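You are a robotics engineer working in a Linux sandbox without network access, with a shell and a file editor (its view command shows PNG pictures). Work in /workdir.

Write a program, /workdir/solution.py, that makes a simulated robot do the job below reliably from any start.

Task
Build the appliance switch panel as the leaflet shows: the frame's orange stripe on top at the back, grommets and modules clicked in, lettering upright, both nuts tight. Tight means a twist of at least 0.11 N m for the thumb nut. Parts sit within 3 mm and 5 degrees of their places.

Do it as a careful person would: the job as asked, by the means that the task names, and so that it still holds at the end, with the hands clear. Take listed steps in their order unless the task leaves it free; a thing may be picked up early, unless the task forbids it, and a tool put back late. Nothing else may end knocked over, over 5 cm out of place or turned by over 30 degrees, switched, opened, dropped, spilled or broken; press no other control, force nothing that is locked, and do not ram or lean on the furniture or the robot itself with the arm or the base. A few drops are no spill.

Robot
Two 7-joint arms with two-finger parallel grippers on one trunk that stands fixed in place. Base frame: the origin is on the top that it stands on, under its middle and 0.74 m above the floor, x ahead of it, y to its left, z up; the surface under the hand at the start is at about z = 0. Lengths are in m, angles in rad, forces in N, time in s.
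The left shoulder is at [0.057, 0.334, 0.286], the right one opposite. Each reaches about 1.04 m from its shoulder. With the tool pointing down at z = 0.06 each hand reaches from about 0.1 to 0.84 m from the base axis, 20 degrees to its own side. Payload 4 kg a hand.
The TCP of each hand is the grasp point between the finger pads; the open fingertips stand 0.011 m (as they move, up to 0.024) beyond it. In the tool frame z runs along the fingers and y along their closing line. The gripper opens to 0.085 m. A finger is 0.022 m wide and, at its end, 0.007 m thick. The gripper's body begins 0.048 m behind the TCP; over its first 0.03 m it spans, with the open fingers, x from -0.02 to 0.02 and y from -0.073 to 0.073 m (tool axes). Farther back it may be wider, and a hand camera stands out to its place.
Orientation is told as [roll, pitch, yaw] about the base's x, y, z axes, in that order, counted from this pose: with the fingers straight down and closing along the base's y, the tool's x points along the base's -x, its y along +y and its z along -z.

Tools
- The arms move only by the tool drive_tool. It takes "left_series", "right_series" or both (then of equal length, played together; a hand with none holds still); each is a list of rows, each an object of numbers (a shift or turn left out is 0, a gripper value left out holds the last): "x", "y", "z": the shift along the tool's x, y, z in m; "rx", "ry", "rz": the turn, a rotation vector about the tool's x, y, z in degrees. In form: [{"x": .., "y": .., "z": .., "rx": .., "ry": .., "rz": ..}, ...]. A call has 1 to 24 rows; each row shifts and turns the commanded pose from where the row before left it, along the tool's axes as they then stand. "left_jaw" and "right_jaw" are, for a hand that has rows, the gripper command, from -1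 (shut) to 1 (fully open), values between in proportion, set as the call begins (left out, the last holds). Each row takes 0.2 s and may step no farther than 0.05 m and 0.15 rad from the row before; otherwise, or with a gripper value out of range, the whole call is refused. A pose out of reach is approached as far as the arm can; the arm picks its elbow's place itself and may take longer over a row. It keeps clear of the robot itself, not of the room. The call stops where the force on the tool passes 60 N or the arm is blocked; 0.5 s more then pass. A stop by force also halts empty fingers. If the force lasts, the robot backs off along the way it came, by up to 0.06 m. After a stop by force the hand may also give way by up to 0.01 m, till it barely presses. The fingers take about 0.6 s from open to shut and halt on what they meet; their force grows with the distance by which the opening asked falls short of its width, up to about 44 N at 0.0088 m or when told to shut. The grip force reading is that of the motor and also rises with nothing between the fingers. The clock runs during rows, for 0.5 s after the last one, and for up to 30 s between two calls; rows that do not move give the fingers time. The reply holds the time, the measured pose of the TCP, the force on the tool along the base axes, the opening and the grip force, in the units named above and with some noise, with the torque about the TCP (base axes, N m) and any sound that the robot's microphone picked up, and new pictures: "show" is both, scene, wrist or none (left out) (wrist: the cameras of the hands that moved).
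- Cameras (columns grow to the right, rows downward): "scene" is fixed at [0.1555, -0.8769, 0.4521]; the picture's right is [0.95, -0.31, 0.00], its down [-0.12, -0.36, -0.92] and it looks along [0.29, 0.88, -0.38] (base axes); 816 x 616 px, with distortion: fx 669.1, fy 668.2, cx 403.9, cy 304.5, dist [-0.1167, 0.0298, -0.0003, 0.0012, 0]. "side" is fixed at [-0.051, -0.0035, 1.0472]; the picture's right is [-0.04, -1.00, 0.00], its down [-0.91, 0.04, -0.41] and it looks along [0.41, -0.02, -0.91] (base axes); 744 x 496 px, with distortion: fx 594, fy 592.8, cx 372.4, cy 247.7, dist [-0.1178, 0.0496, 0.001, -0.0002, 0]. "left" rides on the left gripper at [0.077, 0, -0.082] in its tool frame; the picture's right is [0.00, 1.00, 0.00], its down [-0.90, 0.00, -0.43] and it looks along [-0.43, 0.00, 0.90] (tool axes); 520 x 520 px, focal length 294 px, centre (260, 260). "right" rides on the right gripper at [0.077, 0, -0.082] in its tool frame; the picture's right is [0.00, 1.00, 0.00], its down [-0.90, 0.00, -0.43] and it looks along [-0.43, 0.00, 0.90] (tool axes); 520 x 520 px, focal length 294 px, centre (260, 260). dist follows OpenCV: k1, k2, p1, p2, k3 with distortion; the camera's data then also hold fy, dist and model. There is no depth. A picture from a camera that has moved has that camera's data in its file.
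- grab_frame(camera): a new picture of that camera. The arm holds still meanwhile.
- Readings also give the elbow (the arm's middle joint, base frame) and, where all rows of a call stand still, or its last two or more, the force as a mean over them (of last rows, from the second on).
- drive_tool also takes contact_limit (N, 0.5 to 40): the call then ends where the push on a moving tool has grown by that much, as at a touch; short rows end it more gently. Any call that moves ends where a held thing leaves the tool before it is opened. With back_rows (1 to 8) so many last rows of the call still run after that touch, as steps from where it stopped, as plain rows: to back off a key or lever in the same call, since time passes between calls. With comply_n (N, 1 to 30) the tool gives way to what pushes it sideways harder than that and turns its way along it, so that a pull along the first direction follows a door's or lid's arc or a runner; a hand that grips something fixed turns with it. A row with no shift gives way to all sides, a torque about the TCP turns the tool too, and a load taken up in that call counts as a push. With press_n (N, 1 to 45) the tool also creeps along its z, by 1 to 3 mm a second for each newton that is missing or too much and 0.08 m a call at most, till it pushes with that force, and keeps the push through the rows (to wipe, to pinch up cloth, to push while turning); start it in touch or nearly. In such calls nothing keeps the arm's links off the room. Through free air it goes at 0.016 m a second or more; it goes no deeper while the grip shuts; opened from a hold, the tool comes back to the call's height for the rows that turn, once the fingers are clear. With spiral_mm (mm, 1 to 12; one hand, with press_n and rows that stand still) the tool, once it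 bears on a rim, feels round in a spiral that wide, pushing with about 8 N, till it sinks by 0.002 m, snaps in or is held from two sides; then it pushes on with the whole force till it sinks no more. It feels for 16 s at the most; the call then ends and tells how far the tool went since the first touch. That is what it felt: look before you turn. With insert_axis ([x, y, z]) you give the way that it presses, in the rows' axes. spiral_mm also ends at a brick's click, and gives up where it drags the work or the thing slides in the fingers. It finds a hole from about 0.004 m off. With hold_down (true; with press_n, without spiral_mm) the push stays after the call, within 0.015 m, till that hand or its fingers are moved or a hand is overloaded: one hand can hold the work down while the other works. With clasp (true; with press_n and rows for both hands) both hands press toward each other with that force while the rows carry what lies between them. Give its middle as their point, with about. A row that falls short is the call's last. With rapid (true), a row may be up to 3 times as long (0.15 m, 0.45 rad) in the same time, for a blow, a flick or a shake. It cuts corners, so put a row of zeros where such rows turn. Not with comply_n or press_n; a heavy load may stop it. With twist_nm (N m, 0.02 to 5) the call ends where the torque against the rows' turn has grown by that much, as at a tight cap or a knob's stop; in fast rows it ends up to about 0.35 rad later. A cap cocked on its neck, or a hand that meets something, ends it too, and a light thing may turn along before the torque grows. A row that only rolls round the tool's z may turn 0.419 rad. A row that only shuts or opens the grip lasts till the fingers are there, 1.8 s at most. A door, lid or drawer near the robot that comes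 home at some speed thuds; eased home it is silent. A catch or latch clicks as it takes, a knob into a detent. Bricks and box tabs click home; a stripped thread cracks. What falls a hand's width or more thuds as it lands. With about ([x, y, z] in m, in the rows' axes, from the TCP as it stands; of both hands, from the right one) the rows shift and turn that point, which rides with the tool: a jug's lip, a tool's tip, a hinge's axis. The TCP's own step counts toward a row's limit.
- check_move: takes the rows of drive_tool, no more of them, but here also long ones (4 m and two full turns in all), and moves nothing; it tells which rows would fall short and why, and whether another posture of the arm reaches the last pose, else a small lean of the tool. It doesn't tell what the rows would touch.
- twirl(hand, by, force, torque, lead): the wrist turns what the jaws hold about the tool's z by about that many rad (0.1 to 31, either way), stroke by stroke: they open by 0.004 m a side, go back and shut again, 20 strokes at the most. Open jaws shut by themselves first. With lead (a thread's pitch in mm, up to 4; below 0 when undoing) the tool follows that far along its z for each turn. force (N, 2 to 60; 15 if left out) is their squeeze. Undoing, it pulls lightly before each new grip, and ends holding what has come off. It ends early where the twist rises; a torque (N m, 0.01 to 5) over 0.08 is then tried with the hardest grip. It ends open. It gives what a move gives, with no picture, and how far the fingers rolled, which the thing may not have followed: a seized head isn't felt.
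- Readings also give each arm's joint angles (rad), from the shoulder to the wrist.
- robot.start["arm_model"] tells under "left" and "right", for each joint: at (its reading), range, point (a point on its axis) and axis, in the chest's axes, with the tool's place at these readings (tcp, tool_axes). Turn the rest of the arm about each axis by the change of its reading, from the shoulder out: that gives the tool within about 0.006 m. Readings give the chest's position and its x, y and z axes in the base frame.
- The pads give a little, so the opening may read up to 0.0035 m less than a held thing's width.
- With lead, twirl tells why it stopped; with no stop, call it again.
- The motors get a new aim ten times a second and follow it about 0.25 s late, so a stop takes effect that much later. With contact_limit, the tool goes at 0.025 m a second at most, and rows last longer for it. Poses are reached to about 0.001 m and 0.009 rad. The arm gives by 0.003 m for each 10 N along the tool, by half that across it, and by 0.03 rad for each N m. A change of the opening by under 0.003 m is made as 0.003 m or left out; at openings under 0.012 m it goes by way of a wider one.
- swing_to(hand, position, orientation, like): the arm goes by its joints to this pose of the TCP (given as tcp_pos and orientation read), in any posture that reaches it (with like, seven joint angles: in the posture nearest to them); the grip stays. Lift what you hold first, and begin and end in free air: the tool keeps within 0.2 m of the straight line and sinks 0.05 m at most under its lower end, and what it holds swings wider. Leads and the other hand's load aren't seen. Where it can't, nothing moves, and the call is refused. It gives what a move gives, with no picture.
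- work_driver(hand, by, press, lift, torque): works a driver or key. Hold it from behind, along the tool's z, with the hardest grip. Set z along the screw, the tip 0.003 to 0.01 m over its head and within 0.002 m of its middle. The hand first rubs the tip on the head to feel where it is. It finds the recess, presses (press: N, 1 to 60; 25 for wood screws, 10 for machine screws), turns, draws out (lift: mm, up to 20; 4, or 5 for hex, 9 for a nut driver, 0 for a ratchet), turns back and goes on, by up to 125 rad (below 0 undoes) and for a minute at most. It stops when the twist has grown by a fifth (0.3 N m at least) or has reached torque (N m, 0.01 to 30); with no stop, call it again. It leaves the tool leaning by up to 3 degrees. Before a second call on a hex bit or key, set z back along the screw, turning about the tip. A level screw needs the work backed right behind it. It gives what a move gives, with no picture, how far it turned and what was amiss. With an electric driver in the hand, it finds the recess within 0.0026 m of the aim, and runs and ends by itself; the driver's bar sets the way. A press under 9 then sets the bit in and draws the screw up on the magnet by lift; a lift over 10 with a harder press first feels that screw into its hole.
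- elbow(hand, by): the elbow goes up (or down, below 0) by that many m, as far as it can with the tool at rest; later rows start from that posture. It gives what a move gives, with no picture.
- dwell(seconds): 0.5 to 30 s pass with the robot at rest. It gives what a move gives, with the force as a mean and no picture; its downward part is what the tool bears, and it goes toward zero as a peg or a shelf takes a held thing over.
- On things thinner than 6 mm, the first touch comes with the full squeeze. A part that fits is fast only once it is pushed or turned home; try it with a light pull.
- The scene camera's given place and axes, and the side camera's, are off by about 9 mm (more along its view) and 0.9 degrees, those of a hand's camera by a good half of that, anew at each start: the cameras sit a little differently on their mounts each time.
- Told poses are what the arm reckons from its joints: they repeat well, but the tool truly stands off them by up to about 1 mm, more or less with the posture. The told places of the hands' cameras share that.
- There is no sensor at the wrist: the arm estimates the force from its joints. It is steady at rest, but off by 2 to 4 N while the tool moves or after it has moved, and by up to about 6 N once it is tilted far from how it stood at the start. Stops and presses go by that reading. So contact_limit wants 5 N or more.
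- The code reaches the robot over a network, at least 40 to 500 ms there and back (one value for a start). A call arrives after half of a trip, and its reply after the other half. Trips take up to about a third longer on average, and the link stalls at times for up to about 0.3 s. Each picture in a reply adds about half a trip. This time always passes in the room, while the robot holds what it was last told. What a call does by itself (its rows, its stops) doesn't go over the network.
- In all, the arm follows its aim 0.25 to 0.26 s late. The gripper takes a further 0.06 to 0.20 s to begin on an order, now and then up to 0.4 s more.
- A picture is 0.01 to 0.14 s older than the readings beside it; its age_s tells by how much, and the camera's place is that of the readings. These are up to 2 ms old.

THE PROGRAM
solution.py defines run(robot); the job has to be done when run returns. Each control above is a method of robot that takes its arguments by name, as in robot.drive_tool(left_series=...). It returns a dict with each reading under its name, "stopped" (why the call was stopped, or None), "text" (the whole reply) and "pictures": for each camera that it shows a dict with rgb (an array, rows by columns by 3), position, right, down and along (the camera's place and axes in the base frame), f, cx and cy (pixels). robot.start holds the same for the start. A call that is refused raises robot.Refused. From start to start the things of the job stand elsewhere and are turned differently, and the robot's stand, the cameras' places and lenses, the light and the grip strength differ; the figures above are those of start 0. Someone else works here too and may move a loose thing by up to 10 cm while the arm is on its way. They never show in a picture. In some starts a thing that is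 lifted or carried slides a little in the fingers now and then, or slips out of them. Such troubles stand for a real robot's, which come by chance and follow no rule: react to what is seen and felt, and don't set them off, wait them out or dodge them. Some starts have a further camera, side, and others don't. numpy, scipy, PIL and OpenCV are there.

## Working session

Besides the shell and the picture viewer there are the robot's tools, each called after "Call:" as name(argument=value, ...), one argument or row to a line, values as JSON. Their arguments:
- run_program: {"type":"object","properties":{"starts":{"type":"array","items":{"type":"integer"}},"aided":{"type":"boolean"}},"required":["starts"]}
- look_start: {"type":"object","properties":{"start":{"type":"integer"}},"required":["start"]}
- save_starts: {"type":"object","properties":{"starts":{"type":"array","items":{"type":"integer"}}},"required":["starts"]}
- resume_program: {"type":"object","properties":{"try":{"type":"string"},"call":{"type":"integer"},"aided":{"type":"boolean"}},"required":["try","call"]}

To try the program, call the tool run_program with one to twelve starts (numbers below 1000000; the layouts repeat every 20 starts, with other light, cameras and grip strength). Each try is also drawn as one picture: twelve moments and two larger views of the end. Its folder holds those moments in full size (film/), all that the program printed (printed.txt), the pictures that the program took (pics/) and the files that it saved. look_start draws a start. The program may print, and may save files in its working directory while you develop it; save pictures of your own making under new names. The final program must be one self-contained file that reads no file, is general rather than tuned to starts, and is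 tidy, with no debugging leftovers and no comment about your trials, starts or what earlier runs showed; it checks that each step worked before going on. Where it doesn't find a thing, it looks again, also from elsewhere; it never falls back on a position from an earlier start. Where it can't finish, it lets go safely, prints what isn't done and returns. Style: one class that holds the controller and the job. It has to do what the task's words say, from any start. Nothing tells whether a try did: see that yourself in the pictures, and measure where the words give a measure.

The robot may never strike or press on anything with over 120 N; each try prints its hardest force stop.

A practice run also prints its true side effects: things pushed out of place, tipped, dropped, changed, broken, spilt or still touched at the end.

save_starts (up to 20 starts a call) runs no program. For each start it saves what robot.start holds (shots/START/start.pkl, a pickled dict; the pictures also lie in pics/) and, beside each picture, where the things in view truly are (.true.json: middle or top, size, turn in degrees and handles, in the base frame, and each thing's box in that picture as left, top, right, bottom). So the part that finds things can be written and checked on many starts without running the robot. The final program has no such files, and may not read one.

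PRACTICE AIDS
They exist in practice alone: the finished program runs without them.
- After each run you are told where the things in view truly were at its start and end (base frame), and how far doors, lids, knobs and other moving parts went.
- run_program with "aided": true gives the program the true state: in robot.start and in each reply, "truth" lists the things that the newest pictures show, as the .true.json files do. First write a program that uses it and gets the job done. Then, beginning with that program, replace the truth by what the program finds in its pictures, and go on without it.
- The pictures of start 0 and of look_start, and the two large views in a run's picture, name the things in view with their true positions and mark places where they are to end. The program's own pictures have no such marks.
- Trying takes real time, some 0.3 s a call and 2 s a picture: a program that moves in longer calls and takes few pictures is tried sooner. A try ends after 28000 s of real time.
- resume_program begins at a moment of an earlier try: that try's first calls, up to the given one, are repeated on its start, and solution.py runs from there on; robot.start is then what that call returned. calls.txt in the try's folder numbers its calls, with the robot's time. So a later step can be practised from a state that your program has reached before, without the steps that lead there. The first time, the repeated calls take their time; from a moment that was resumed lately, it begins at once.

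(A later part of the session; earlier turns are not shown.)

```bash
cd /workdir; cat src/4_hand.py src/6_look.py
```

```text
# ---------------------------------------------------------------- arms and hands

HANDS = ('left', 'right')
DOWN = np.diag([1.0, -1, -1])
UPPER_ARM, FOREARM, WRIST_BACK = 420, 314, 310
NEAREST, FARTHEST = 256, 716
WIDEST = 85
STILL = {'x': 0.0}
MAST = np.vstack([boxes(pose(), [(-47, 47, -47, 47, 0, 55), (-125, 45, -28, 28, 55, 115)]),
                  boxes(pose((-10, 0, 100), turn(-0.24 * Y)), [(-20, 20, -20, 20, 0, 700)])])


def hand_axes(heading, lean=0):
    """A hand that points down with its camera toward a heading, then leans toward the camera's side."""
    return turn(heading * Z) @ turn(lean * Y) @ DOWN


def split_axes(axes):
    """A hand's axes as a tilt (a rotation vector) and a heading."""
    tilt = swing(-Z, axes[:, 2])
    return tilt, bearing(turn(-tilt) @ axes[:, 0])


def finger_length(gap):
    """How far the fingertips stand beyond the TCP at an opening."""
    return np.sqrt(57.5 ** 2 - (gap / 2 - 5.6) ** 2) - 33


def hand_boxes(where, gap):
    """The room that a hand takes: fingers, linkage, body, camera and wrist."""
    tip, half = finger_length(gap), gap / 2
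    spans = []
    for side in (-1, 1):
        spans += [(-11, 11, side * half, side * (half + 7.5), tip - 38, tip),
                  (-8, 8, side * (half + 7), side * (half + 14), tip - 42, tip - 6),
                  (-16, 16, side * half, side * (half + 33), tip - 62, tip - 38)]
    return boxes(where, spans + [(-20, 20, -77, 77, -95, -48), (-42, 42, -42, 42, -330, -98),
                                 (-57, -36, -20, 20, -121, -84), (40, 99, -16, 16, -125, -84),
                                 (30, 83, -52, 52, -175, -138)])


def link_boxes(shoulder, elbow, wrist):
    """The room that the upper arm and the forearm take."""
    return np.vstack([boxes(pose(start, turn(swing(Z, unit(end - start)))),
                            [(-half, half, -half, half, 0, np.linalg.norm(end - start) + half)])
                      for start, end, half in ((shoulder, elbow, 52), (elbow, wrist, 45))])


def steps_along(start, path):
    """Poses, each within one row of the last, that lead from a pose through others."""
    steps = []
    for goal in path:
        vector = turn_vector(start[:3, :3].T @ goal[:3, :3])
        way = goal[:3, 3] - start[:3, 3]
        count = int(max(np.ceil(np.linalg.norm(way) / 45), np.ceil(np.linalg.norm(vector) / 0.14), 1))
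        steps += [pose(start[:3, 3] + way * share, start[:3, :3] @ turn(vector * share))
                  for share in np.arange(1, count + 1) / count]
        start = goal
    return steps


def rows_along(start, steps):
    changes = [inverse(one) @ other for one, other in zip([start] + steps, steps)]
    values = [np.r_[change[:3, 3] / 1000, np.degrees(turn_vector(change[:3, :3]))].tolist() for change in changes]
    return [dict(zip(('x', 'y', 'z', 'rx', 'ry', 'rz'), row)) for row in values]


def arm_of(start, hand):
    """An arm's joints in the base frame, as they stand at the start."""
    model = start['arm_model'][hand]
    chest = pose(1000 * np.array(start['chest position']), np.transpose(start['chest axes']))
    points = moved(chest, 1000 * np.array(model['point']))
    tool = pose(1000 * np.array(model['tcp']), Rotation.from_matrix(np.transpose(model['tool_axes'])).as_matrix())
    arm = Record(angles=np.array(model['at']), limits=np.transpose(model['range']), points=points, tool=chest @ tool,
                 axes=np.array([unit(chest[:3, :3] @ axis) for axis in model['axis']]),
                 shoulder=np.r_[points[0, :2], points[1, 2]], side=np.sign(points[0, 1]))
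    # With all angles at zero the arm points straight up, and each joint turns about y or z, one way or the other.
    arm.senses = np.sign((Y + Z) @ stance(arm, np.zeros(7)).jacobian[3:])
    return arm


def stance(arm, angles):
    """An arm at some joint angles: its tool's pose, its joints' places, its Jacobian and its room to the limits."""
    chain, points, axes = np.eye(4), [], []
    for point, axis, change in zip(arm.points, arm.axes, angles - arm.angles):
        points.append(moved(chain, point))
        axes.append(chain[:3, :3] @ axis)
        spin = turn(axis * change)
        chain = chain @ pose(point - spin @ point, spin)
    tool, points, axes = chain @ arm.tool, np.array(points), np.array(axes)
    return Record(angles=angles, tool=tool, joints=points[1::2],
                  jacobian=np.c_[np.cross(axes, tool[:3, 3] - points) / 1000, axes].T,
                  spare=min((angles - arm.limits[0]).min(), (arm.limits[1] - angles).min()))


def tracked(arm, now, goal):
    """The stance after the least motion of the joints that brings the tool to a pose nearby, as the robot does it."""
    for share in (0.5, 1, 1):
        error = np.r_[(goal - now.tool)[:3, 3] / 1000, turn_vector(goal[:3, :3] @ now.tool[:3, :3].T)]
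        step = now.jacobian.T @ np.linalg.solve(now.jacobian @ now.jacobian.T + 1e-5 * np.eye(6), error)
        now = stance(arm, now.angles + share * step)
    return now


def posture(arm, where):
    """An arm with its elbow up and its hand in a pose: its joints, their reach, and the wrist's bend and roll."""
    wrist = where[:3, 3] - WRIST_BACK * where[:3, 2]
    reach = np.linalg.norm(wrist - arm.shoulder)
    ahead = (wrist - arm.shoulder) / reach
    along = min(max((UPPER_ARM ** 2 - FOREARM ** 2 + reach ** 2) / (2 * reach), -UPPER_ARM), UPPER_ARM)
    elbow = arm.shoulder + along * ahead + np.sqrt(UPPER_ARM ** 2 - along ** 2) * unit(Z - ahead * ahead[2])
    forearm = unit(wrist - elbow) @ where[:3, :3]
    return Record(joints=(arm.shoulder, elbow, wrist), reach=reach, bend=np.arccos(forearm[2]),
                  roll=np.arctan2(-forearm[1], forearm[0]))


def plain_stance(arm, where):
    """The stance for a pose of the hand in which the elbow is up and neither the upper arm nor the wrist is twisted."""
    plain = posture(arm, where)
    upper_arm, forearm = map(unit, np.diff(plain.joints, axis=0))
    outward = unit((plain.joints[2] - arm.shoulder) * (1, 1, 0))
    side = np.cross(Z, outward)
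    angles = np.array([bearing(outward), np.arctan2(upper_arm @ outward, upper_arm[2]), 0, np.arccos(upper_arm @ forearm),
                       np.arctan2(where[:3, 2] @ side, where[:3, 2] @ np.cross(side, forearm)), plain.bend, plain.roll])
    return tracked(arm, stance(arm, angles * arm.senses), where)


def to_polar(arm, where):
    """A hand's pose as the wrist's distance and bearing from the shoulder, and the hand's height, roll and tilt."""
    tilt, heading = split_axes(where[:3, :3])
    wrist = where[:3, 3] - WRIST_BACK * where[:3, 2] - arm.shoulder
    angle = bearing(wrist)
    return np.array([np.hypot(*wrist[:2]), angle, where[2, 3], angle - heading, *(turn(-angle * Z) @ tilt)[:2]])


def from_polar(arm, values):
    """The pose for such values, with the wrist kept within the arm's reach."""
    radius, angle, height, roll, *tilt = values
    axes = turn(angle * Z) @ turn([*tilt, 0]) @ hand_axes(-roll)
    rise = height - WRIST_BACK * axes[2, 2] - arm.shoulder[2]
    radius = np.clip(radius, *np.sqrt(np.maximum(np.square([NEAREST + 8, FARTHEST]) - rise ** 2, 150 ** 2)))
    return pose(arm.shoulder + turn(angle * Z) @ (radius, 0, rise) + WRIST_BACK * axes[:, 2], axes)


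def arc(arm, start, end):
    """Poses about a row apart from one set of polar values to another."""
    coarse = [from_polar(arm, values) for values in np.linspace(start, end, 5)]
    rows = 4 * (np.array([apart(*pair) for pair in zip(coarse, coarse[1:])]) / (44, 0.135)).max()
    return [from_polar(arm, values) for values in np.linspace(start, end, int(rows) + 2)[1:]]


# ---------------------------------------------------------------- the panel and its parts

# The panel as the leaflet shows it, step by step: each part's kind and its seat in the panel's axes.
STEPS = ([('grommet', (x, 0, 15)) for x in (-HOLE_X, HOLE_X)] + [('frame', (0, 0, RIM_TOP))]
         + [(kind, (x, ROW_Y, 44)) for kind, x in zip(ROCKERS, SLOT_XS)]
         + [('fuse module', (x, -ROW_Y, 44)) for x in SLOT_XS]
         + [(kind, (x, -ROW_Y, 60.5)) for kind, x in zip(CARRIERS * 2, SLOT_XS)]
         + [('cover', (0, 0, COVER_TOP - 11))] + [('nut', (x, 0, COVER_TOP)) for x in (-STUD_X, STUD_X)])
# The room that the box takes, the slope of the leaflet behind it and the wall behind that, in the panel's axes.
BOX_ROOM = [(-100, 100, -95, 95, 0, BOARD_TOP)] + [span for side in (-1, 1) for span in (
    (side * 67.8, side * 70, -70, 70, 0, RIM_TOP), (-70, 70, side * 67.8, side * 70, 0, RIM_TOP),
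    (side * 55, side * 68, -6, 6, RIM_TOP - 3, RIM_TOP), (side * 58, side * 63.2, -2.6, 2.6, RIM_TOP, STUD_TOP))]
SLOPE, LEAFLET_WIDTH = pose((0, 235, 0), turn(-0.61 * X)), 424
WALL = [(-2000, 2000, 425, 600, 0, 2000)]
# Points of the bench to look at for parts, in the panel's axes, and the cells in which its free places are kept.
LOOKOUTS = [(-370, 120), (-320, -140), (-130, 130), (-90, -190), (90, -190), (130, 130), (320, -140), (350, 120)]
BENCH_GRID = np.stack(np.meshgrid(np.arange(-200, 900, 5.0), np.arange(-750, 750, 5.0), 0, indexing='ij'), 3)[:, :, 0]

# The grip in which a part is fitted: the width between the pads, and the fingertips' height on the part.
SEAT_GRIPS = {'grommet': (26, 7), 'frame': (55, 1), 'rocker': (34, 25.5), 'module': (34, 25.5),
              'carrier': (24, 21), 'cover': (26, 6.5), 'nut': (15.5, 7)}
# The grips in which a part is stood up or shifted: its widths along x, y and z, and the height of its waist.
WAISTS = {'grommet': (26, 26, 18, 11), 'rocker': (25, 42, 40, 22), 'module': (25, 42, 35.3, 22),
          'carrier': (12, 24, 31, 18), 'nut': (15.5, 15.5, 17.6, 11)}
# The height of a part's bottom at which it meets the rim of its seat, and the force that drives it home.
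ENTRIES = {'grommet': (FLOOR_TOP, 45), 'frame': (STUD_TOP, 10), 'rocker': (FRAME_TOP, 45), 'module': (FRAME_TOP, 45),
           'carrier': (79.3, 22), 'nut': (STUD_TOP, 5)}
PLAY, CARRIER_TOP = 9, 91.5
# The height of the fingertips while they turn a nut, just clear of the modules, and the twist that it gets, in N m.
NUT_GRIP, NUT_TORQUE = 83, 0.2


def seat_grips(kind):
    """The hand's poses on a part, in the part's axes, in which it can be fitted, each with its width and cost."""
    width, tip = SEAT_GRIPS[family(kind)]
    for heading in (-QUARTER, QUARTER) if kind == 'frame' else (0, np.pi):
        for row in (-ROW_Y, ROW_Y) if kind == 'frame' else (0,):
            for lean in (0, -0.14, 0.14, -0.3, 0.3) if kind in OUTLINES else (0,):
                axes = hand_axes(heading, lean)
                at = np.array([0, row, tip + 7 * abs(lean)]) - axes[:, 2] * finger_length(width)
                yield pose(at, axes), width, 14 * abs(lean)


def waist_grips(kind, where):
    """The hand's poses on a part, in the part's axes, in which it can be taken up from how it lies."""
    model, (*widths, height) = SHAPES[kind], WAISTS[family(kind)]
    floor = moved(where, model.corners)[:, 2].min()
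    for axis, width, middle, cost in zip(where[:3, :3].T, widths, (height, height, widths[2] / 2), (0, 0, 3)):
        if abs(axis[2]) > 0.4:
            continue
        waist, across = moved(where, middle * Z), unit(np.cross(axis, Z))
        level = turn(swing(unit(axis * (1, 1, 0)), axis))
        shifts = [0 * Z] + [model.radius / 4 * way for way in (across, -across, Z)]
        choices = [(lean, shift) for lean in (0, -0.35, 0.35, 0.52, -0.7, -1.0) for shift in shifts[:1 if lean else 4]]
        for heading in bearing(axis) + np.array([-QUARTER, QUARTER]):
            for lean, shift in choices:
                axes = level @ hand_axes(heading, lean)
                depth = min((waist[2] - floor - 2.5 - 11 * abs(np.sin(lean))) / np.cos(lean), 7)
                at = waist + shift - axes[:, 2] * (finger_length(width) - depth)
                yield inverse(where) @ pose(at, axes), width, cost + abs(lean) + max(3 - depth, 0) / 2 + 2 * shift.any()


def can_rest(kind, down, grip, width):
    """Whether a hand can set a part down on the bench with one of its directions down."""
    tool = laid(SHAPES[kind], down, 0, np.zeros(3)) @ grip
    return tool[2, 2] < -0.36 and lowest(hand_boxes(tool, width)) > 0.3


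def pad_freedom(tool, where, gap):
    """The twists by which a part is likely to be off between the pads."""
    lever = where[:3, 3] - moved(tool, (finger_length(gap) - 5) * Z)
    turns = tool[:3, :3].T * np.array([[0.009], [0.015], [0.008]])
    shifts = tool[:3, :3].T * np.array([[1], [0.4], [0.4]])
    return np.vstack([np.c_[turns, np.cross(turns, lever)], np.c_[0 * shifts, shifts]])

    # ------------------------------------------------------------ looking

    def photo(self, hand):
        """A view from a hand's camera, with the hand at rest."""
        self.play(hand, [STILL], show='wrist')
        picture = self.reading['pictures'][hand]
        axes = self.told_camera(picture)[:3, :3] @ self.told_mount[hand][:3, :3].T
        return self.develop(hand, picture['rgb'], picture['f'], pose(self.tool(hand)[:3, 3], axes), self.gap(hand))

    def develop(self, hand, rgb, focal, tool, gap):
        """Makes a view of a picture: what the fingers hide in it, and its colours beside the bench's."""
        view = Record(hand=hand, rgb=np.float32(rgb), focal=focal, centre=(np.array(rgb.shape[1::-1]) - 1) / 2,
                      tool=tool, camera=tool @ self.mount[hand], likeness={}, blockers=np.zeros((0, 5, 3)))
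        view.hidden = footprint(view, hand_boxes(tool, gap)[:7], 3 if hand in self.panel else 25)
        view.tints = tints(view.rgb)
        pixels, depth = project(view, BENCH_GRID[60:156:2, 45:255:2].reshape(-1, 3))
        covered = view.hidden | footprint(view, np.vstack([self.obstacles(), self.load(tool)]), 4)
        sample = pick_from(view.tints, pixels[(depth > 1) & ~pick_from(covered, pixels, True)])
        if len(sample) > 150:
            self.bench_tint[hand] = np.median(sample, 0)
        view.bench = self.bench_tint.setdefault(hand, np.median(view.tints, (0, 1)))
        return view

    def viewpoint(self, hand, target, distance, heading, lean):
        """The hand's pose that puts a point in the part of the picture that is clear of the fingers."""
        axes = hand_axes(heading, lean)
        return pose(target - axes @ moved(self.mount[hand], distance * unit(np.array([0, -0.2, 1]))), axes)

    def look(self, hand, target, distance, headings, leans=(-0.23, -0.5, 0.1, -0.8)):
        """A view of a point from the best of some headings and leans, or None where none can be reached."""
        room, here = np.vstack([self.obstacles(), self.wall]), self.tool(hand)
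        choices = []
        for rank, lean in enumerate(leans):
            for heading in headings:
                where = self.viewpoint(hand, target, distance, heading, lean)
                choices.append((self.strain(hand, where) + 1.5 * rank + 0.2 * apart(here, where)[1], where))
        choices.sort(key=lambda choice: choice[0])
        fitting = [where for cost, where in choices if cost < 40 and self.has_room(hand, where)
                   and min(clearance(hand_boxes(where, WIDEST), room), lowest(hand_boxes(where, WIDEST))) > 20]
        for where in fitting[:3]:
            if self.travel(hand, where, WIDEST):
                return self.photo(hand)
        return None

    def find_box(self):
        """Finds the box from high above, and gives its pose with y toward the leaflet."""
        for hand, x, y in (('right', 340, 0), ('right', 300, -150), ('left', 300, 150), ('right', 450, -100)):
            target = np.array([x, y, 0.0])
            view = self.look(hand, target, 440, (QUARTER, -QUARTER, np.pi))
            best = view and max(candidates(view, 'box', target, spread=220), key=lambda found: found.edges)
            if best and best.edges > 0.55 and best.match > 0.5 and best.shown > 0.7:
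                return facing_leaflet(levelled(best.where))
        raise RuntimeError('the box was not found')

    def calibrate(self, hand, panel, shift):
        """Views the box from all round, and fits its pose together with the seat of the hand's camera."""
        outward, side = bearing(panel[:3, 3] - self.arms[hand].shoulder), self.arms[hand].side
        views = []
        for offset, lean, distance in ((2.0, -0.23, 330), (1.0, 0.25, 260), (0, -0.5, 240), (-1.1, 0, 230), (-2.2, 0.2, 270)):
            headings = outward - side * offset + shift + np.array([0, 0.4, -0.4])
            views.append(self.look(hand, panel[:3, 3] + 25 * Z, distance, headings, (lean, lean / 2, -0.23)))
        views = [view for view in views if view]
        if not self.fit_mount(hand, views, panel):
            return []
        return [self.develop(hand, view.rgb, view.focal, view.tool, WIDEST) for view in views]

    def fit_mount(self, hand, views, panel):
        model = SHAPES['box']
        if len(views) < 3:
            return False
        found = [[box for height in (-8, 0, 8) for box in candidates(view, 'box', panel[:3, 3] + height * Z, spread=35)]
                 for view in views]

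        def best_along(axis):
            return [max(some, key=lambda box: box.edges * (abs(box.where[:3, 0] @ axis) > 0.95)) for some in found]

        best = max(map(best_along, panel[:3, :2].T), key=lambda some: sum(box.edges for box in some))
        panel = facing_leaflet(levelled(max(best, key=lambda box: box.edges).where))
        sightings = [(view, project(view, moved(facing_leaflet(box.where), model.corners))[0])
                     for view, box in zip(views, best) if box.edges > 0.5 and abs(box.where[:3, 0] @ panel[:3, 0]) > 0.95]
        if len(sightings) < 3:
            return False
        scales = np.array([[0.002, 0.002, 0.05, 10, 10, 0.4], [0.015, 0.015, 0.015, 6, 6, 8]])

        def misfit(twists):
            corners = moved(nudged(panel, twists[:6] * scales[0]), model.corners)
            errors = [twists]
            for view, pixels in sightings:
                view.camera = view.tool @ self.mount[hand] @ nudged(np.eye(4), twists[6:] * scales[1])
                errors.append((project(view, corners)[0] - pixels).ravel() / 8)
            return np.concatenate(errors)

        twists = least_squares(misfit, np.zeros(12)).x
        misfit(twists)
        views = [view for view, _ in sightings]
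        panel = align(views, model, nudged(panel, twists[:6] * scales[0]), np.diag(scales[0]),
                      (3, 2, 1.5, 1, 1), np.diag(scales[1]))
        if np.median([edge_support(view, model, panel) for view in views]) < 0.55:
            return False
        self.panel[hand], self.mount[hand] = panel, inverse(views[0].tool) @ views[0].camera
        return True
```

```bash
cd /workdir; cat src/5_motion.py; cat tools/debug.py; cat tools/dev.py
```

```text
class Setback(Exception):
    """A step went wrong and may be tried again."""


class PanelBuilder:
    """Holds the controller of both arms, what is known of the bench, and the job."""

    def __init__(self, robot):
        self.robot, self.reading, self.heard = robot, robot.start, ''
        self.arms = {hand: arm_of(robot.start, hand) for hand in HANDS}
        self.told_mount = {hand: inverse(self.tool(hand)) @ self.told_camera(robot.start['pictures'][hand])
                           for hand in HANDS}
        self.mount, self.panel, self.bench_tint = dict(self.told_mount), {}, {}
        self.fixtures = np.vstack([MAST] + [boxes(pose(arm.shoulder), [(-48, 48, -48, 48, -arm.shoulder[2], 50)])
                                            for arm in self.arms.values()])
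        self.wall, self.leaflet = boxes(pose(), []), boxes(pose(), [])
        self.free = np.zeros(BENCH_GRID.shape[:2], bool)
        self.parts, self.fitted, self.held, self.lost = [], [], None, None
        self.rests, self.refused, self.parked = [], [], set()

    # ------------------------------------------------------------ readings

    def tool(self, hand):
        axes = Rotation.from_euler('xyz', self.reading[hand + '_orientation']).as_matrix() @ np.diag([-1, 1, -1])
        return pose(1000 * np.array(self.reading[hand + '_tcp_pos']), axes)

    def gap(self, hand):
        return 1000 * self.reading[hand + '_gripper_width']

    def stance(self, hand):
        return stance(self.arms[hand], np.array(self.reading[hand + '_joint angles']))

    def roll(self, hand):
        return self.arms[hand].senses[6] * self.reading[hand + '_joint angles'][6]

    @staticmethod
    def told_camera(picture):
        axes = np.stack([picture['right'], picture['down'], picture['along']], 1)
        return pose(1000 * np.array(picture['position']), Rotation.from_matrix(axes).as_matrix())

    def note(self, reply):
        """Keeps the readings and sounds of a reply, and gives why its call was stopped."""
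        self.reading = reply
        self.heard += str(reply.get('heard') or '')
        return reply['stopped']

    # ------------------------------------------------------------ room and reach

    def obstacles(self, but=None):
        """All that stands on the bench."""
        known = [self.room_of(part) for part in self.parts + self.fitted if part is not but]
        return np.vstack([self.fixtures, self.leaflet] + known)

    @staticmethod
    def room_of(part):
        return boxes(part.where, SHAPES[part.kind].span)

    def load(self, tool):
        """The room that the held part takes with the hand in a pose."""
        return boxes(tool @ inverse(self.held.grip), SHAPES[self.held.kind].pieces) if self.held else boxes(tool, [])

    def body(self, tool, gap):
        return np.vstack([hand_boxes(tool, gap), self.load(tool)])

    def other_arm(self, hand):
        """The room that the arm takes which is not this hand's."""
        other = HANDS[hand == 'left']
        return np.vstack([link_boxes(*self.stance(other).joints), hand_boxes(self.tool(other), self.gap(other))])

    def leeway(self, joints, body, other):
        """The room that an arm has to spare toward the mast, the wall, the leaflet and the other arm."""
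        links = link_boxes(*joints)
        return min(clearance(links, np.vstack([MAST, self.wall, self.leaflet])) - 8,
                   clearance(np.vstack([links, body]), other) - 12)

    def has_room(self, hand, where):
        """Whether an arm has room for a pose of its hand, once the other one is parked."""
        upper_arm = boxes(pose(self.arms[HANDS[hand == 'left']].shoulder), [(-70, 70, -70, 70, 0, UPPER_ARM)])
        return self.leeway(posture(self.arms[hand], where).joints, hand_boxes(where, WIDEST), upper_arm) > 4

    def strain(self, hand, where):
        """How awkward a pose is for an arm: 0 at ease, inf out of reach."""
        arm = posture(self.arms[hand], where)
        if not (NEAREST <= arm.reach <= FARTHEST and arm.bend < 1.95 and abs(arm.roll) < 2.97):
            return np.inf
        if any(one == hand and (np.array(apart(where, failed)) < (30, 0.3)).all() for one, failed in self.refused):
            return 40
        return (max(290 - arm.reach, arm.reach - 640, 0) / 40 + max(0.45 - arm.bend, arm.bend - 1.75, 0) * 6
                + max(abs(arm.roll) - 2.6, 0) * 4)

    # ------------------------------------------------------------ routes

    def paths(self, hand, goal, gap):
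        """Yields free ways for a hand up, round and down to a pose: direct ones first, then with the arm drawn in."""
        arm, start, room = self.arms[hand], self.tool(hand), np.vstack([self.obstacles(), self.wall])
        rolls = self.roll(hand), posture(arm, goal).roll
        change = rolls[1] - rolls[0]
        for laps, widest in product((0, -np.sign(change)), (None, 420, 300, 190)):
            for height in (58, 108, 160, 220, 285):
                ends = [lifted(where, max(height - lowest(self.body(where, gap)), 0)) for where in (start, goal)]
                first, last = (to_polar(arm, where) for where in ends)
                last[3] = first[3] + change + wrapped(last[3] - first[3] - change) + 2 * np.pi * laps
                drawn = [(min(end[0], widest), end[1], height + 50, end[3] - roll + np.clip(roll, -2, 2), 0, 0)
                         for end, roll in zip((first, last), rolls) if widest]
                stops = [first, *drawn, last]
                across = [where for pair in zip(stops, stops[1:]) for where in arc(arm, *pair)]
                bodies = (self.body(where, gap) for where in ends[:1] + across[:-1])
                if keeps_clear(min(lowest(body) - 25, clearance(body, room) - 12) for body in bodies):
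                    yield [ends[0], *across[:-1], across[-1] if apart(ends[1], goal)[0] > 20 else goal, goal]
                    break

    def rehearse(self, hand, path):
        """Follows a path with the arm's model, and gives its legs, or None where the arm would not get through.

        A leg is a run of poses, and may end in a swing that brings a drifting arm back to its plain stance.
        """
        arm, other, room = self.arms[hand], self.other_arm(hand), np.vstack([self.obstacles(), self.wall])
        stances, legs = [self.stance(hand)], [Record(poses=[], swing=None)]

        def is_free(now):
            body = self.body(now.tool, self.gap(hand))
            return min(lowest(body) - 25, clearance(body, room) - 15, self.leeway(now.joints, body, other)) > 0

        steps = steps_along(self.tool(hand), path)
        for where in steps:
            last, plain = stances[-1], plain_stance(arm, where)
            now = tracked(arm, last, where)
            drift = np.abs(plain.angles - now.angles)
            if drift[:6].max() > 0.6 and drift.max() < 3.3 and plain.spare > 0.05 and where is not steps[-1]:
                between = [stance(arm, angles) for angles in np.linspace(last.angles, plain.angles, int(5 * drift.max()))]
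                if all(is_free(one) and apart(one.tool, where)[0] < 130 for one in between):
                    stances.append(plain)
                    legs[-1].swing = plain
                    legs.append(Record(poses=[], swing=None))
                    continue
            if now.spare < -0.3 or np.abs(now.angles - last.angles).max() > 1.1 or apart(now.tool, where)[0] > 3:
                return None
            stances.append(now)
            legs[-1].poses.append(where)
        margins = (self.leeway(now.joints, self.body(now.tool, WIDEST), other) for now in stances)
        return legs if stances[-1].spare > 0.02 and keeps_clear(margins) else None

    def reaches(self, hand, path):
        """Asks the robot whether a hand can follow a path from where it is."""
        start = self.tool(hand)
        steps = steps_along(start, path or [start])
        rows = rows_along(start, steps[::-1][::len(steps) // 24 + 1][::-1])
        try:
            return 'fall short' not in self.robot.check_move(**{hand + '_series': rows})['text']
        except self.robot.Refused:
            return True

    # ------------------------------------------------------------ moves

    def play(self, hand, rows, gap=None, **options):
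        """Plays rows, in as many calls as they need, and gives why they were stopped."""
        if gap is not None:
            options[hand + '_jaw'] = float(np.clip(2 * gap / WIDEST - 1, -1, 1))
        for first in range(0, len(rows), 24):
            stopped = self.note(self.robot.drive_tool(**options, **{hand + '_series': rows[first:first + 24]}))
            self.check_load()
            if stopped:
                break
        return self.reading['stopped']

    def rows_to(self, hand, path):
        return rows_along(self.tool(hand), steps_along(self.tool(hand), path))

    def follow(self, hand, path, gap=None, **options):
        return self.play(hand, self.rows_to(hand, path), gap, **options)

    def rise(self, hand, height):
        self.follow(hand, [lifted(self.tool(hand), height)])

    def settle(self, hand, goal, tolerance=0.4):
        """Corrects the hand's pose until it reads as a goal nearby."""
        for _ in range(3):
            distance, angle = apart(self.tool(hand), goal)
            if distance < tolerance and angle < 0.02 * tolerance:
                break
            self.play(hand, self.rows_to(hand, [goal]) + [STILL])

    def set_gap(self, hand, gap):
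        self.play(hand, [STILL] * 3, gap)

    def swing(self, hand, goal):
        """Takes an arm by its joints to a stance, and gives why that was stopped."""
        orientation = Rotation.from_matrix(goal.tool[:3, :3] @ np.diag([-1, 1, -1])).as_euler('xyz')
        try:
            self.note(self.robot.swing_to(hand=hand, position=(goal.tool[:3, 3] / 1000).tolist(),
                                          orientation=orientation.tolist(), like=goal.angles.tolist()))
        except self.robot.Refused:
            return None
        self.check_load()
        return self.reading['stopped']

    def travel(self, hand, goal, gap=None):
        """Takes a hand through free air to a pose, with the other one out of the way. Tells whether it got there."""
        self.park(HANDS[hand == 'left'])
        self.parked.discard(hand)
        arrived = self.cross(hand, goal, gap)
        if not arrived:
            self.refused.append((hand, goal))
        return arrived

    def cross(self, hand, goal, gap=None):
        """Takes a hand to a pose by the first route that works, and plans anew where a later leg of it does not."""
        for _ in range(3):
            routes = (self.rehearse(hand, path) for path in self.paths(hand, goal, max(self.gap(hand), gap or 0)))
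            legs = next((legs for legs in routes if legs and self.reaches(hand, legs[0].poses)), None)
            if not legs:
                return False
            for leg in legs:
                if leg is not legs[0] and not self.reaches(hand, leg.poses):
                    break
                if leg.poses and self.follow(hand, leg.poses, gap) or leg.swing and self.swing(hand, leg.swing):
                    return False
            distance, angle = apart(self.tool(hand), goal)
            if distance < 12 and angle < 0.06:
                return True
        return False

    def parking_places(self, hand):
        """Poses of a hand on its own side that are well clear of the wall; none while the wall's place is unknown."""
        arm, roll = self.arms[hand], np.clip(self.roll(hand), -2, 2)
        places = [from_polar(arm, (370, angle * arm.side, 220, roll, 0, 0)) for angle in (1.5, 2.0, 2.4)]
        return [where for where in places
                if len(self.wall) and clearance(hand_boxes(where, WIDEST), self.wall, 100) > 90]

    def park(self, hand):
        if hand not in self.parked and any(self.cross(hand, where) for where in self.parking_places(hand)):
            self.parked.add(hand)

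    def check_load(self):
        part = self.held
        if part and (self.gap(part.hand) < part.width - 6 or 'left the tool' in (self.reading['stopped'] or '')):
            self.held, self.lost = None, Record(kind=part.kind, at=self.tool(part.hand)[:3, 3], fell=True)
            raise Setback(f'the {part.kind} slipped out of the fingers')


def run(robot):
    import time, pickle, traceback, zlib
    import sys; OUT = sys.stdout; sys.stdout = open('dbg.txt', 'w', buffering=1)
    np.set_printoptions(precision=1, suppress=True, linewidth=200)
    RES = globals().get('RESUME')
    if RES:
        D = pickle.load(open('/workdir/runs/%s/log.pkl' % RES[0], 'rb')); l = D['log'][RES[1]]; s = l['state']
        b = PanelBuilder(Record(start=D['start'])); b.robot = robot; b.reading = robot.start; b.mount = D['mount']; b.panel = D['panel']; b.free = D['free']
        b.parts = [Record(**p) for p in s['parts']]; b.fitted = [Record(**p) for p in s['fitted']]; b.held = s['held'] and Record(**s['held']); b.fixtures = s['fixtures']
        for k, v in s.get('more', {}).items(): setattr(b, k, v)
        if b.lost: b.lost = Record(**b.lost)
        if 'more' not in s: b.parked = {HANDS[l['hand'] == 'left']}
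        b.survey = lambda: None; START = D['start']
    else: b = PanelBuilder(robot); START = dict(robot.start)
    LOG = []; t0 = time.time(); c0 = time.process_time(); tag = ['']
    def P(*a): print('%4.0f' % b.reading['time'], *a)
    def wrap(name, after=None, before=None):
        f = getattr(b, name)
        def g(*a, **k):
            old = tag[0]; tag[0] = name
            pre = before(*a, **k) if before else None
            try: r = f(*a, **k)
            finally: tag[0] = old
            if after: after(r, pre, *a, **k)
            return r
        setattr(b, name, g)
    def snap(): return dict(parts=[dict(vars(p)) for p in b.parts], fitted=[dict(vars(p)) for p in b.fitted], held=b.held and dict(vars(b.held)), fixtures=b.fixtures, more=dict(parked=set(b.parked), rests=list(b.rests), bench_tint=dict(b.bench_tint), lost=b.lost and dict(vars(b.lost)), wall=b.wall, leaflet=b.leaflet))
    ph = b.photo
    def photo(hand):
        v = ph(hand)
        LOG.append(dict(tag=tag[0], hand=hand, png=cv2.imencode('.png', np.uint8(v.rgb))[1], focal=v.focal, tool=v.tool, gap=b.gap(hand), t=b.reading['time'], truth=b.reading.get('truth'), state=snap()))
        return v
    b.photo = photo
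    def dlt(A, B):
        d = inverse(A) @ B
        return '%s %s' % (d[:3, 3], np.degrees(turn_vector(d[:3, :3])))
    def desc(p): return '%s@%s^%.1f' % (p.kind, p.where[:2, 3].round().astype(int), p.where[2, 2])
    wrap('survey', lambda r, pre: P('SURVEY', len(LOG), 'pics, panel', b.panel['left'][:3, 3], b.panel['right'][:3, 3], 'missing', {k: b.missing(k) for k in KEY_PAINT if b.missing(k)}, 'real %.0f' % (time.time() - t0)))
    wrap('choose', lambda r, pre, kind, at: P('PLAN', kind, r and '%s %s %s cost %.1f lean %.0f' % (desc(r.part), r.hand, 'direct' if r.direct else 'STAGE', r.cost, np.degrees(np.arccos(min(-r.tool[2, 2], 1))))))
    wrap('pick', lambda r, pre, plan, at: P('  picked gap %.1f' % b.gap(plan.hand), 'moved %.1f' % apart(pre, plan.part.where)[0], '#%d' % (len(LOG) - 1)), lambda plan, at: plan.part.where)
    wrap('inspect', lambda v, pre: P('  inhand', dlt(inverse(pre), inverse(b.held.grip)), 'e%.2f' % edge_support(v, SHAPES[b.held.kind], v.tool @ inverse(b.held.grip)), '#%d' % (len(LOG) - 1)), lambda: b.held.grip)
    wrap('seat_in', lambda r, pre, view, kind, at: P('  seat', dlt(b.panel[view.hand] @ pose(at), r)))
    wrap('lower', lambda r, pre, hand, goal, entry: P('  lower rise %.1f' % r, (b.tool(hand) - goal)[:2, 3], b.heard, str(b.reading['stopped'])[:30]))
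    wrap('press', lambda r, pre, hand, goal, force, **o: P('  press', o, 'rise %.1f' % r, (b.tool(hand) - goal)[:2, 3], b.heard, str(b.reading['stopped'])[:60]))
    wrap('seen_in_seat', lambda r, pre, hand, part, seat: P('  SEATED' if r else '  NOT SEATED', dlt(seat, part.where), '#%d' % (len(LOG) - 1)))
    wrap('set_down', lambda r, pre: P('  set down', desc(b.parts[-1])))
    wrap('cross', lambda r, pre, hand, goal, gap=None: r or P('  no route', hand, goal[:3, 3], goal[:3, 2], np.array(b.reading[hand + '_joint angles'])))
    wrap('swing', lambda r, pre, hand, goal: np.abs(b.stance(hand).angles - goal.angles).max() > 0.25 and P('  swing off', hand, pre, goal.angles, b.stance(hand).angles), lambda hand, goal: b.stance(hand).angles)
    wrap('let_go', lambda r, pre: P('  let go'))
    wrap('recover', lambda r, pre: P('  recovered', pre.kind, pre.at, b.missing(pre.kind), [desc(p) for p in b.parts if p.kind == pre.kind]), lambda: b.lost)
    wrap('look')
    tw = robot.twirl
    def twirl(**k):
        r = tw(**k); print('     twirl', r['fingers rolled'], r['strokes'], r['stopped'], 'z %.1f' % (1000 * r[k['hand'] + '_tcp_pos'][2]), r.get('heard')); return r
    robot.twirl = twirl
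    CALLS = []
    def logged(name):
        f = getattr(robot, name)
        def g(**k):
            r = f(**k); CALLS.append((name, tag[0], k, {a: v for a, v in r.items() if a not in ('pictures', 'text') or (a == 'text' and name == 'check_move')})); return r
        setattr(robot, name, g)
    for name in ('drive_tool', 'check_move', 'swing_to', 'elbow', 'twirl'): logged(name)
    cm = robot.check_move
    def chk(**k):
        r = cm(**k)
        if 'fall short' in r['text']: P('  check', tag[0], r['text'][:150])
        return r
    robot.check_move = chk
    nt = b.note
    def note(reply):
        s = nt(reply)
        if s and tag[0] not in ('lower', 'set_down') and 'twist' not in s: P('  stop in', tag[0], s[:110])
        if reply.get('heard') and tag[0] not in ('lower', 'press'): P('  heard in', tag[0], reply['heard'])
        return s
    b.note = note
    try: globals().get('EXPERIMENT', lambda b, P: b.build())(b, P)
    except Exception: traceback.print_exc(file=__import__('sys').stdout)
    finally:
        P('END fitted', len(b.fitted), 'pics', len(LOG), 'real %.0f cpu %.0f' % (time.time() - t0, time.process_time() - c0))
        sys.stdout = OUT; print('fitted', len(b.fitted))
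        pickle.dump(dict(log=LOG, calls=CALLS, start=START, mount=b.mount, panel=b.panel, free=b.free, state=snap()), open('log.pkl', 'wb'))
import sys,pickle,json,time,glob,os; sys.path.insert(0,'/workdir/tools')
import numpy as np, cv2
from montage import montage
np.set_printoptions(precision=2,suppress=True,linewidth=170)
src=''.join(open(f).read() for f in sorted(glob.glob('/workdir/src/[0-9]*.py')))
open('/tmp/sol_dev.py','w').write(src); sys.path.insert(0,'/tmp')
from sol_dev import *
def over(view,items,size=240,pad=8,box=None,hidden=None):
    uv=[visible_edges(view,SHAPES[k] if isinstance(k,str) else k,T).pixels for k,T in items]
    uv=np.vstack(uv) if uv else np.zeros((0,2))
    if box is None:
        if not len(uv): box=(260,260,520)
        else: c=(uv.max(0)+uv.min(0))/2; box=(c[0],c[1],np.ptp(uv,axis=0).max()+2*pad)
    k=size/box[2]; A=np.array([[-k,0,size/2+k*box[0]],[0,-k,size/2+k*box[1]]])
    im=cv2.warpAffine(np.clip(view.rgb[...,::-1],0,255).astype('u1'),A,(size,size),flags=cv2.INTER_CUBIC)
    im=(255*(im/255.)**0.8).astype('u1')
    for q in uv@A[:,:2].T+A[:,2]: cv2.circle(im,tuple(int(round(a*8)) for a in q),6,(255,0,255),-1,cv2.LINE_AA,3)
    return im
def save(ims,cols,labels=None,name='a',size=None): cv2.imwrite(f'/workdir/view/{name}.png',montage(ims,cols,size,labels))
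def rawview(p):
    A=Rotation.from_matrix(np.stack([p['right'],p['down'],p['along']],1)).as_matrix()
    v=Record(rgb=p['rgb'].astype('f4'),camera=pose(np.array(p['position'])*1000,A),focal=p['f'],centre=np.array([259.5,259.5]),likeness={})
    v.hidden=np.zeros((520,520),bool); v.hidden[305:,:160]=1; v.hidden[305:,360:]=1; v.hidden[470:]=1
    v.tints=tints(v.rgb); uv=np.stack(np.meshgrid(np.arange(0,520.,4),np.arange(0,520.,4)),-1); P=ground(v,uv,0)
    m=(P[...,0]>100)&(P[...,0]<580)&(abs(P[...,1])<550)&~v.hidden[::4,::4]; v.bench=np.median(v.tints[::4,::4][m],0)
    return v
def truthpose(t):
    n=t['name'];k=[k for k in SHAPES if all(w in n for w in k.split())][0]
    if 'rocker' in n: k=' '.join(n.split()[:2])
    if 'carrier' in n: k=n.split()[0]+' carrier'
    c=np.array(t['centre'])*1000;y=np.radians(t['yaw'])
    R=turn(Z*y) if t['tilt']<45 else turn(Z*(y+np.pi))@turn(Y*np.radians(t['tilt']))
    return k,pose(c-R@SHAPES[k].middle,R)
def show(c): return '%s %s yaw %.0f up %.2f shown %.2f match %.2f leak %.2f worth %.2f edges %.2f'%(c.kind,np.round(c.where[:3,3]),np.degrees(bearing(c.where[:3,0] if abs(c.where[2,2])>.7 else c.where[:3,2])),c.where[2,2],c.shown,c.match,c.leak,c.worth,c.edges)
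COLS=np.array([(120,140,160),(255,255,255),(128,128,0),(255,0,0),(0,230,230),(0,160,0),(40,40,40),(0,0,255),(30,60,120),(0,140,200),(150,80,150),(0,100,255),(255,0,255),(255,200,170),(90,90,90)],'u1')
def classes(v,paints=(BENCH,WHITE,BLUE,YELLOW,GREEN,BLACK,RED,BROWN,BRASS,SLATE,ORANGE,BOARD)):
    L=np.stack([likeness(v,p) for p in paints],2); im=COLS[np.array(paints)[L.argmax(2)]].copy(); im[L.max(2)<0.5]=(0,255,128); im[v.hidden]//=3
    return im[::-1,::-1].copy()
def load(run):
    D=pickle.load(open(f'/workdir/runs/{run}/log.pkl','rb')); b=PanelBuilder(Record(start=D['start'])); b.mount=D['mount']; b.panel=D['panel']; b.free=D['free']
    return b,D
def dview(b,l): return b.develop(l['hand'],l['rgb'],l['focal'],l['tool'],l['gap'])
def drawboxes(im,v,B,col=(0,255,0)):
    for bx in B:
        P,d=project(v,box_corners(bx))
        for i in range(8):
            for k in (1,2,4):
                if not i&k and d[i]>1 and d[i|k]>1: cv2.line(im,tuple(int(a) for a in P[i]),tuple(int(a) for a in P[i|k]),col,1)
    return im
def bgr(v): return np.ascontiguousarray(v.rgb[...,::-1].astype('u1'))
def state(b,l):
    s=l['state']; b.parts=[Record(**p) for p in s['parts']]; b.fitted=[Record(**p) for p in s['fitted']]; b.held=s['held'] and Record(**s['held']); b.fixtures=s['fixtures']; m=s.get('more',{}); b.parked=m.get('parked',set()); b.rests=m.get('rests',[])
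    if 'wall' in m: b.wall,b.leaflet=m['wall'],m['leaflet']
    else: b.wall=boxes(b.panel['left'],WALL); b.leaflet=s['fixtures'][-1:]; b.fixtures=s['fixtures'][1:-1]
    return b.develop(l['hand'],cv2.imdecode(l['png'],1),l['focal'],l['tool'],l['gap'])
```

```bash
cd /workdir; head -30 runs/018_start9/dbg.txt | cut -c1-200; echo ....; grep -n -i -A12 "PLAN grommet" runs/018_start4/dbg.txt | cut -c1-170 | head -90
```

```text
  17   swing off left [-0.6 -0.   0.5  2.5  0.   0.7  2.3] [-1.2 -0.   0.   2.5  0.   0.7  2.3] [-0.9 -0.   0.3  2.5  0.   0.7  2.3]
  23   swing off left [-1.5 -0.1  0.8  2.5  0.1  0.7  1.9] [-2.4 -0.   0.   2.5  0.   0.7  2. ] [-2.1 -0.   0.3  2.5  0.   0.7  2. ]
  74   swing off left [-0.2 -0.  -0.6  2.4 -0.   0.7  2. ] [ 0.6 -0.   0.   2.5  0.   0.7  2. ] [ 0.3 -0.  -0.3  2.5 -0.   0.7  2. ]
 198   swing off left [ 0.7 -0.  -0.7  2.4 -0.   0.7  0.6] [ 1.6 -0.   0.   2.5  0.   0.7  0.6] [ 1.2 -0.  -0.4  2.5 -0.   0.7  0.7]
 212   swing off left [ 0.4 -0.1  0.5  2.5  0.   0.7  1.8] [-0.2 -0.   0.   2.5  0.   0.7  1.9] [ 0.  -0.   0.3  2.5  0.   0.7  1.9]
 244 SURVEY 18 pics, panel [285.8 -53.    0.8] [286.6 -53.7   0. ] missing {} real 489
 244 PLAN grommet grommet@[ 377 -188]^1.0 right direct cost 0.5 lean 0
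 257   picked gap 25.5 moved 1.6 #18
 261   inhand [-1.2 -0.1  0.1] [0.  0.3 0. ] e0.80 #19
 261   seat [-0.2  0.4 -0. ] [-0. -0. -0.]
 271   lower rise 1.0 [-0.4  0.5]  stopped in row 1 (right hand):
 273   press {} rise -0.4 [-0.9  0.4] snap None
 278   SEATED [-0.7 -0.2 -1.4] [ 0.  -0.4 -0. ] #20
 278 PLAN grommet grommet@[ 323 -226]^1.0 left direct cost 0.7 lean 0
 300   swing off left [ 0.1 -0.  -0.6  2.5 -0.   0.7 -0.6] [ 0.9 -0.   0.   2.5  0.   0.7 -0.9] [ 0.6 -0.  -0.3  2.5 -0.   0.7 -0.9]
 312   picked gap 25.5 moved 1.6 #21
 316   inhand [-1.4  0.2  0.3] [ 0.1  0.6 -0. ] e0.63 #22
 316   seat [0.1 0.7 0. ] [-0.  -0.   0.1]
 326   lower rise 3.6 [-0.3  0.2]  stopped in row 1 (left hand): 
 328   press {} rise -2.5 [-0.2 -0. ]  None
 330   press {} rise -2.6 [-0.2 -0.1]  None
 335   SEATED [-0.8 -0.2  0.6] [-0.1  0.8 -0. ] #23
 335 PLAN frame frame@[ 447 -295]^1.0 right direct cost 0.7 lean 0
 351   swing off left [-0.6 -0.1  0.7  2.5  0.1  0.7 -0.6] [-1.4 -0.   0.   2.5  0.   0.7 -0.5] [-1.1 -0.   0.2  2.5  0.   0.7 -0.5]
 376   picked gap 55.3 moved 1.2 #24
 380   inhand [ 0.1 -0.2 -0.3] [-0.2 -0.1 -0.1] e0.65 #25
 380   seat [ 0.2 -0.2  0. ] [ 0.  0. -0.]
 388   lower rise 0.1 [-0.5 -0. ]  stopped in row 1 (right hand):
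 392   SEATED [-0.1 -0.3 -1. ] [ 0.4 -0.   0.2] #26
 392 PLAN blue rocker blue rocker@[248 228]^0.1 right STAGE cost 17.6 lean 0
....
2: 192 PLAN grommet grommet@[518 -50]^1.0 right direct cost 0.0 lean 0
3- 205   picked gap 25.7 moved 3.2 #18
4- 210   inhand [-3.5 -0.2  0.5] [-0.1 24.2 -0. ] e0.74 #19
5-Trying again, since the grommet cannot be fitted in this grip.
6- 214   inhand [ 0.1  0.  -0. ] [-0.  0. -0.] e0.78 #20
7- 222   set down grommet@[360 -85]^1.0
8: 222 PLAN grommet grommet@[360 -85]^1.0 right direct cost 0.0 lean 0
9- 239   picked gap 25.7 moved 3.8 #21
10- 243   inhand [-3.8 -0.2  0.6] [-0.1 24.9 -0. ] e0.73 #22
11-Trying again, since the grommet cannot be fitted in this grip.
12- 249   inhand [ 0.2  0.  -0.1] [ 0. -0. -0.] e0.77 #23
13- 257   set down grommet@[360 -85]^1.0
14: 257 PLAN grommet grommet@[360 -85]^1.0 right direct cost 0.0 lean 0
15- 270   picked gap 25.7 moved 3.9 #24
16- 278   inhand [-1.1 -0.1 -1.7] [-0.1  2.3  0. ] e0.74 #25
17- 278   seat [-0.1  0.1 -0. ] [-0.  0. -0.]
18- 288   lower rise 1.2 [ 0.3 -1.5]  None
19- 290   press {} rise -3.5 [ 0.3 -1.7] snap None
20- 294   SEATED [-1.  -0.  -2.6] [-0.  -0.5  0. ] #26
21: 294 PLAN grommet grommet@[168   6]^1.0 right direct cost 0.4 lean 0
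22- 309   picked gap 25.9 moved 1.5 #27
23- 317   inhand [-2.9 -0.1  0.2] [-0.1 23.6 -0. ] e0.77 #28
24-Trying again, since the grommet cannot be fitted in this grip.
25- 322   inhand [ 0.1 -0.  -0.1] [-0.  -0.1 -0. ] e0.78 #29
26- 330   set down grommet@[220 125]^1.0
27: 330 PLAN grommet grommet@[220 125]^1.0 right direct cost 0.0 lean 0
28- 343   picked gap 25.7 moved 3.0 #30
29- 348   inhand [-3.1  0.1  0.7] [ 0.  24.6  0. ] e0.73 #31
30-Trying again, since the grommet cannot be fitted in this grip.
31- 353   inhand [-0.7 -0.  -1.4] [0.  2.9 0. ] e0.89 #32
32- 361   set down grommet@[220 125]^1.0
33: 361 PLAN grommet grommet@[220 125]^1.0 right direct cost 0.0 lean 0
34- 372   picked gap 25.7 moved 4.6 #33
35- 377   inhand [-3.2  0.1  0.6] [ 0.  24.2  0. ] e0.78 #34
36-Trying again, since the grommet cannot be fitted in this grip.
37- 382   inhand [ 0.2 -0.1 -0.1] [ 0.  -0.1 -0. ] e0.77 #35
38- 390   set down grommet@[220 125]^1.0
39: 390 PLAN grommet grommet@[220 125]^1.0 right direct cost 0.0 lean 0
40- 403   picked gap 25.7 moved 4.5 #36
41- 407   inhand [-4.1  0.   0.1] [-0.  25.7  0. ] e0.77 #37
42-Trying again, since the grommet cannot be fitted in this grip.
43- 413   inhand [ 0.2 -0.  -0. ] [ 0.  -0.1 -0. ] e0.82 #38
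44- 420   set down grommet@[220 125]^1.0
45: 420 PLAN grommet grommet@[220 125]^1.0 right direct cost 0.0 lean 0
46- 433   picked gap 25.7 moved 4.7 #39
47- 438   inhand [-3.4  0.   0.7] [-0.  25.1 -0. ] e0.81 #40
48-Trying again, since the grommet cannot be fitted in this grip.
49- 443   inhand [-0.3 -0.  -1.5] [0.  1.5 0. ] e0.89 #41
50- 451   set down grommet@[220 125]^1.0
51: 451 PLAN grommet grommet@[220 125]^1.0 right direct cost 0.0 lean 0
52- 460   picked gap 25.7 moved 4.1 #42
53- 465   inhand [-2.9  0.1 -0.1] [ 0.  23.4 -0. ] e0.78 #43
54-Trying again, since the grommet cannot be fitted in this grip.
55- 469   inhand [ 0.5 -0.1 -0.1] [ 0.  -0.2 -0. ] e0.78 #44
56- 477   set down grommet@[360 -85]^1.0
57: 477 PLAN grommet grommet@[360 -85]^1.0 right direct cost 0.0 lean 0
58- 490   picked gap 25.9 moved 3.2 #45
59- 494   inhand [-3.   0.1  0.8] [ 0.  24.6  0. ] e0.76 #46
60-Trying again, since the grommet cannot be fitted in this grip.
61- 499   inhand [ 0.1 -0.  -0.1] [ 0.  -0.1  0. ] e0.77 #47
62- 507   set down grommet@[220 125]^1.0
63: 507 PLAN grommet grommet@[220 125]^1.0 right direct cost 0.0 lean 0
64- 520   picked gap 25.7 moved 3.7 #48
65- 525   inhand [-3.4  0.   0.3] [ 0.  25.6 -0. ] e0.78 #49
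66-Trying again, since the grommet cannot be fitted in this grip.
67- 530   inhand [ 0.2 -0.  -0.1] [ 0.  -0.2  0. ] e0.80 #50
68- 538   set down grommet@[220 125]^1.0
69: 538 PLAN grommet grommet@[220 125]^1.0 right direct cost 0.0 lean 0
70- 548   picked gap 25.7 moved 3.5 #51
71- 552   inhand [-3.1  0.1  0.8] [ 0.1 24.1  0. ] e0.76 #52
72-Trying again, since the grommet cannot be fitted in this grip.
73- 558   inhand [ 0.2 -0.1 -0.1] [ 0.  -0.1  0. ] e0.77 #53
74- 566   set down grommet@[220 125]^1.0
75: 566 PLAN grommet grommet@[220 125]^1.0 right direct cost 0.0 lean 0
76- 579   picked gap 25.7 moved 4.2 #54
77- 583   inhand [-3.1  0.1 -0.2] [-0.  24.5 -0. ] e0.81 #55
78-Trying again, since the grommet cannot be fitted in this grip.
79- 589   inhand [ 0.1  0.  -0. ] [0.  0.1 0. ] e0.78 #56
80- 596   set down grommet@[220 125]^1.0
81: 596 PLAN grommet grommet@[220 125]^1.0 right direct cost 0.0 lean 0
82- 608   picked gap 25.7 moved 4.6 #57
83- 612   inhand [-3.8  0.1  0.3] [ 0.1 25.1  0. ] e0.78 #58
84-Trying again, since the grommet cannot be fitted in this grip.
85- 618   inhand [ 0.1 -0.1 -0. ] [0. 0. 0.] e0.78 #59
86- 626   set down grommet@[220 125]^1.0
87: 626 PLAN grommet grommet@[220 125]^1.0 right direct cost 0.0 lean 0
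88- 638   picked gap 25.7 moved 3.7 #60
89- 643   inhand [-4.2  0.   0.8] [ 0.  25.9 -0. ] e0.84 #61
90-Trying again, since the grommet cannot be fitted in this grip.
91- 648   inhand [ 0.2 -0.  -0.1] [ 0.  -0.2 -0. ] e0.81 #62
```

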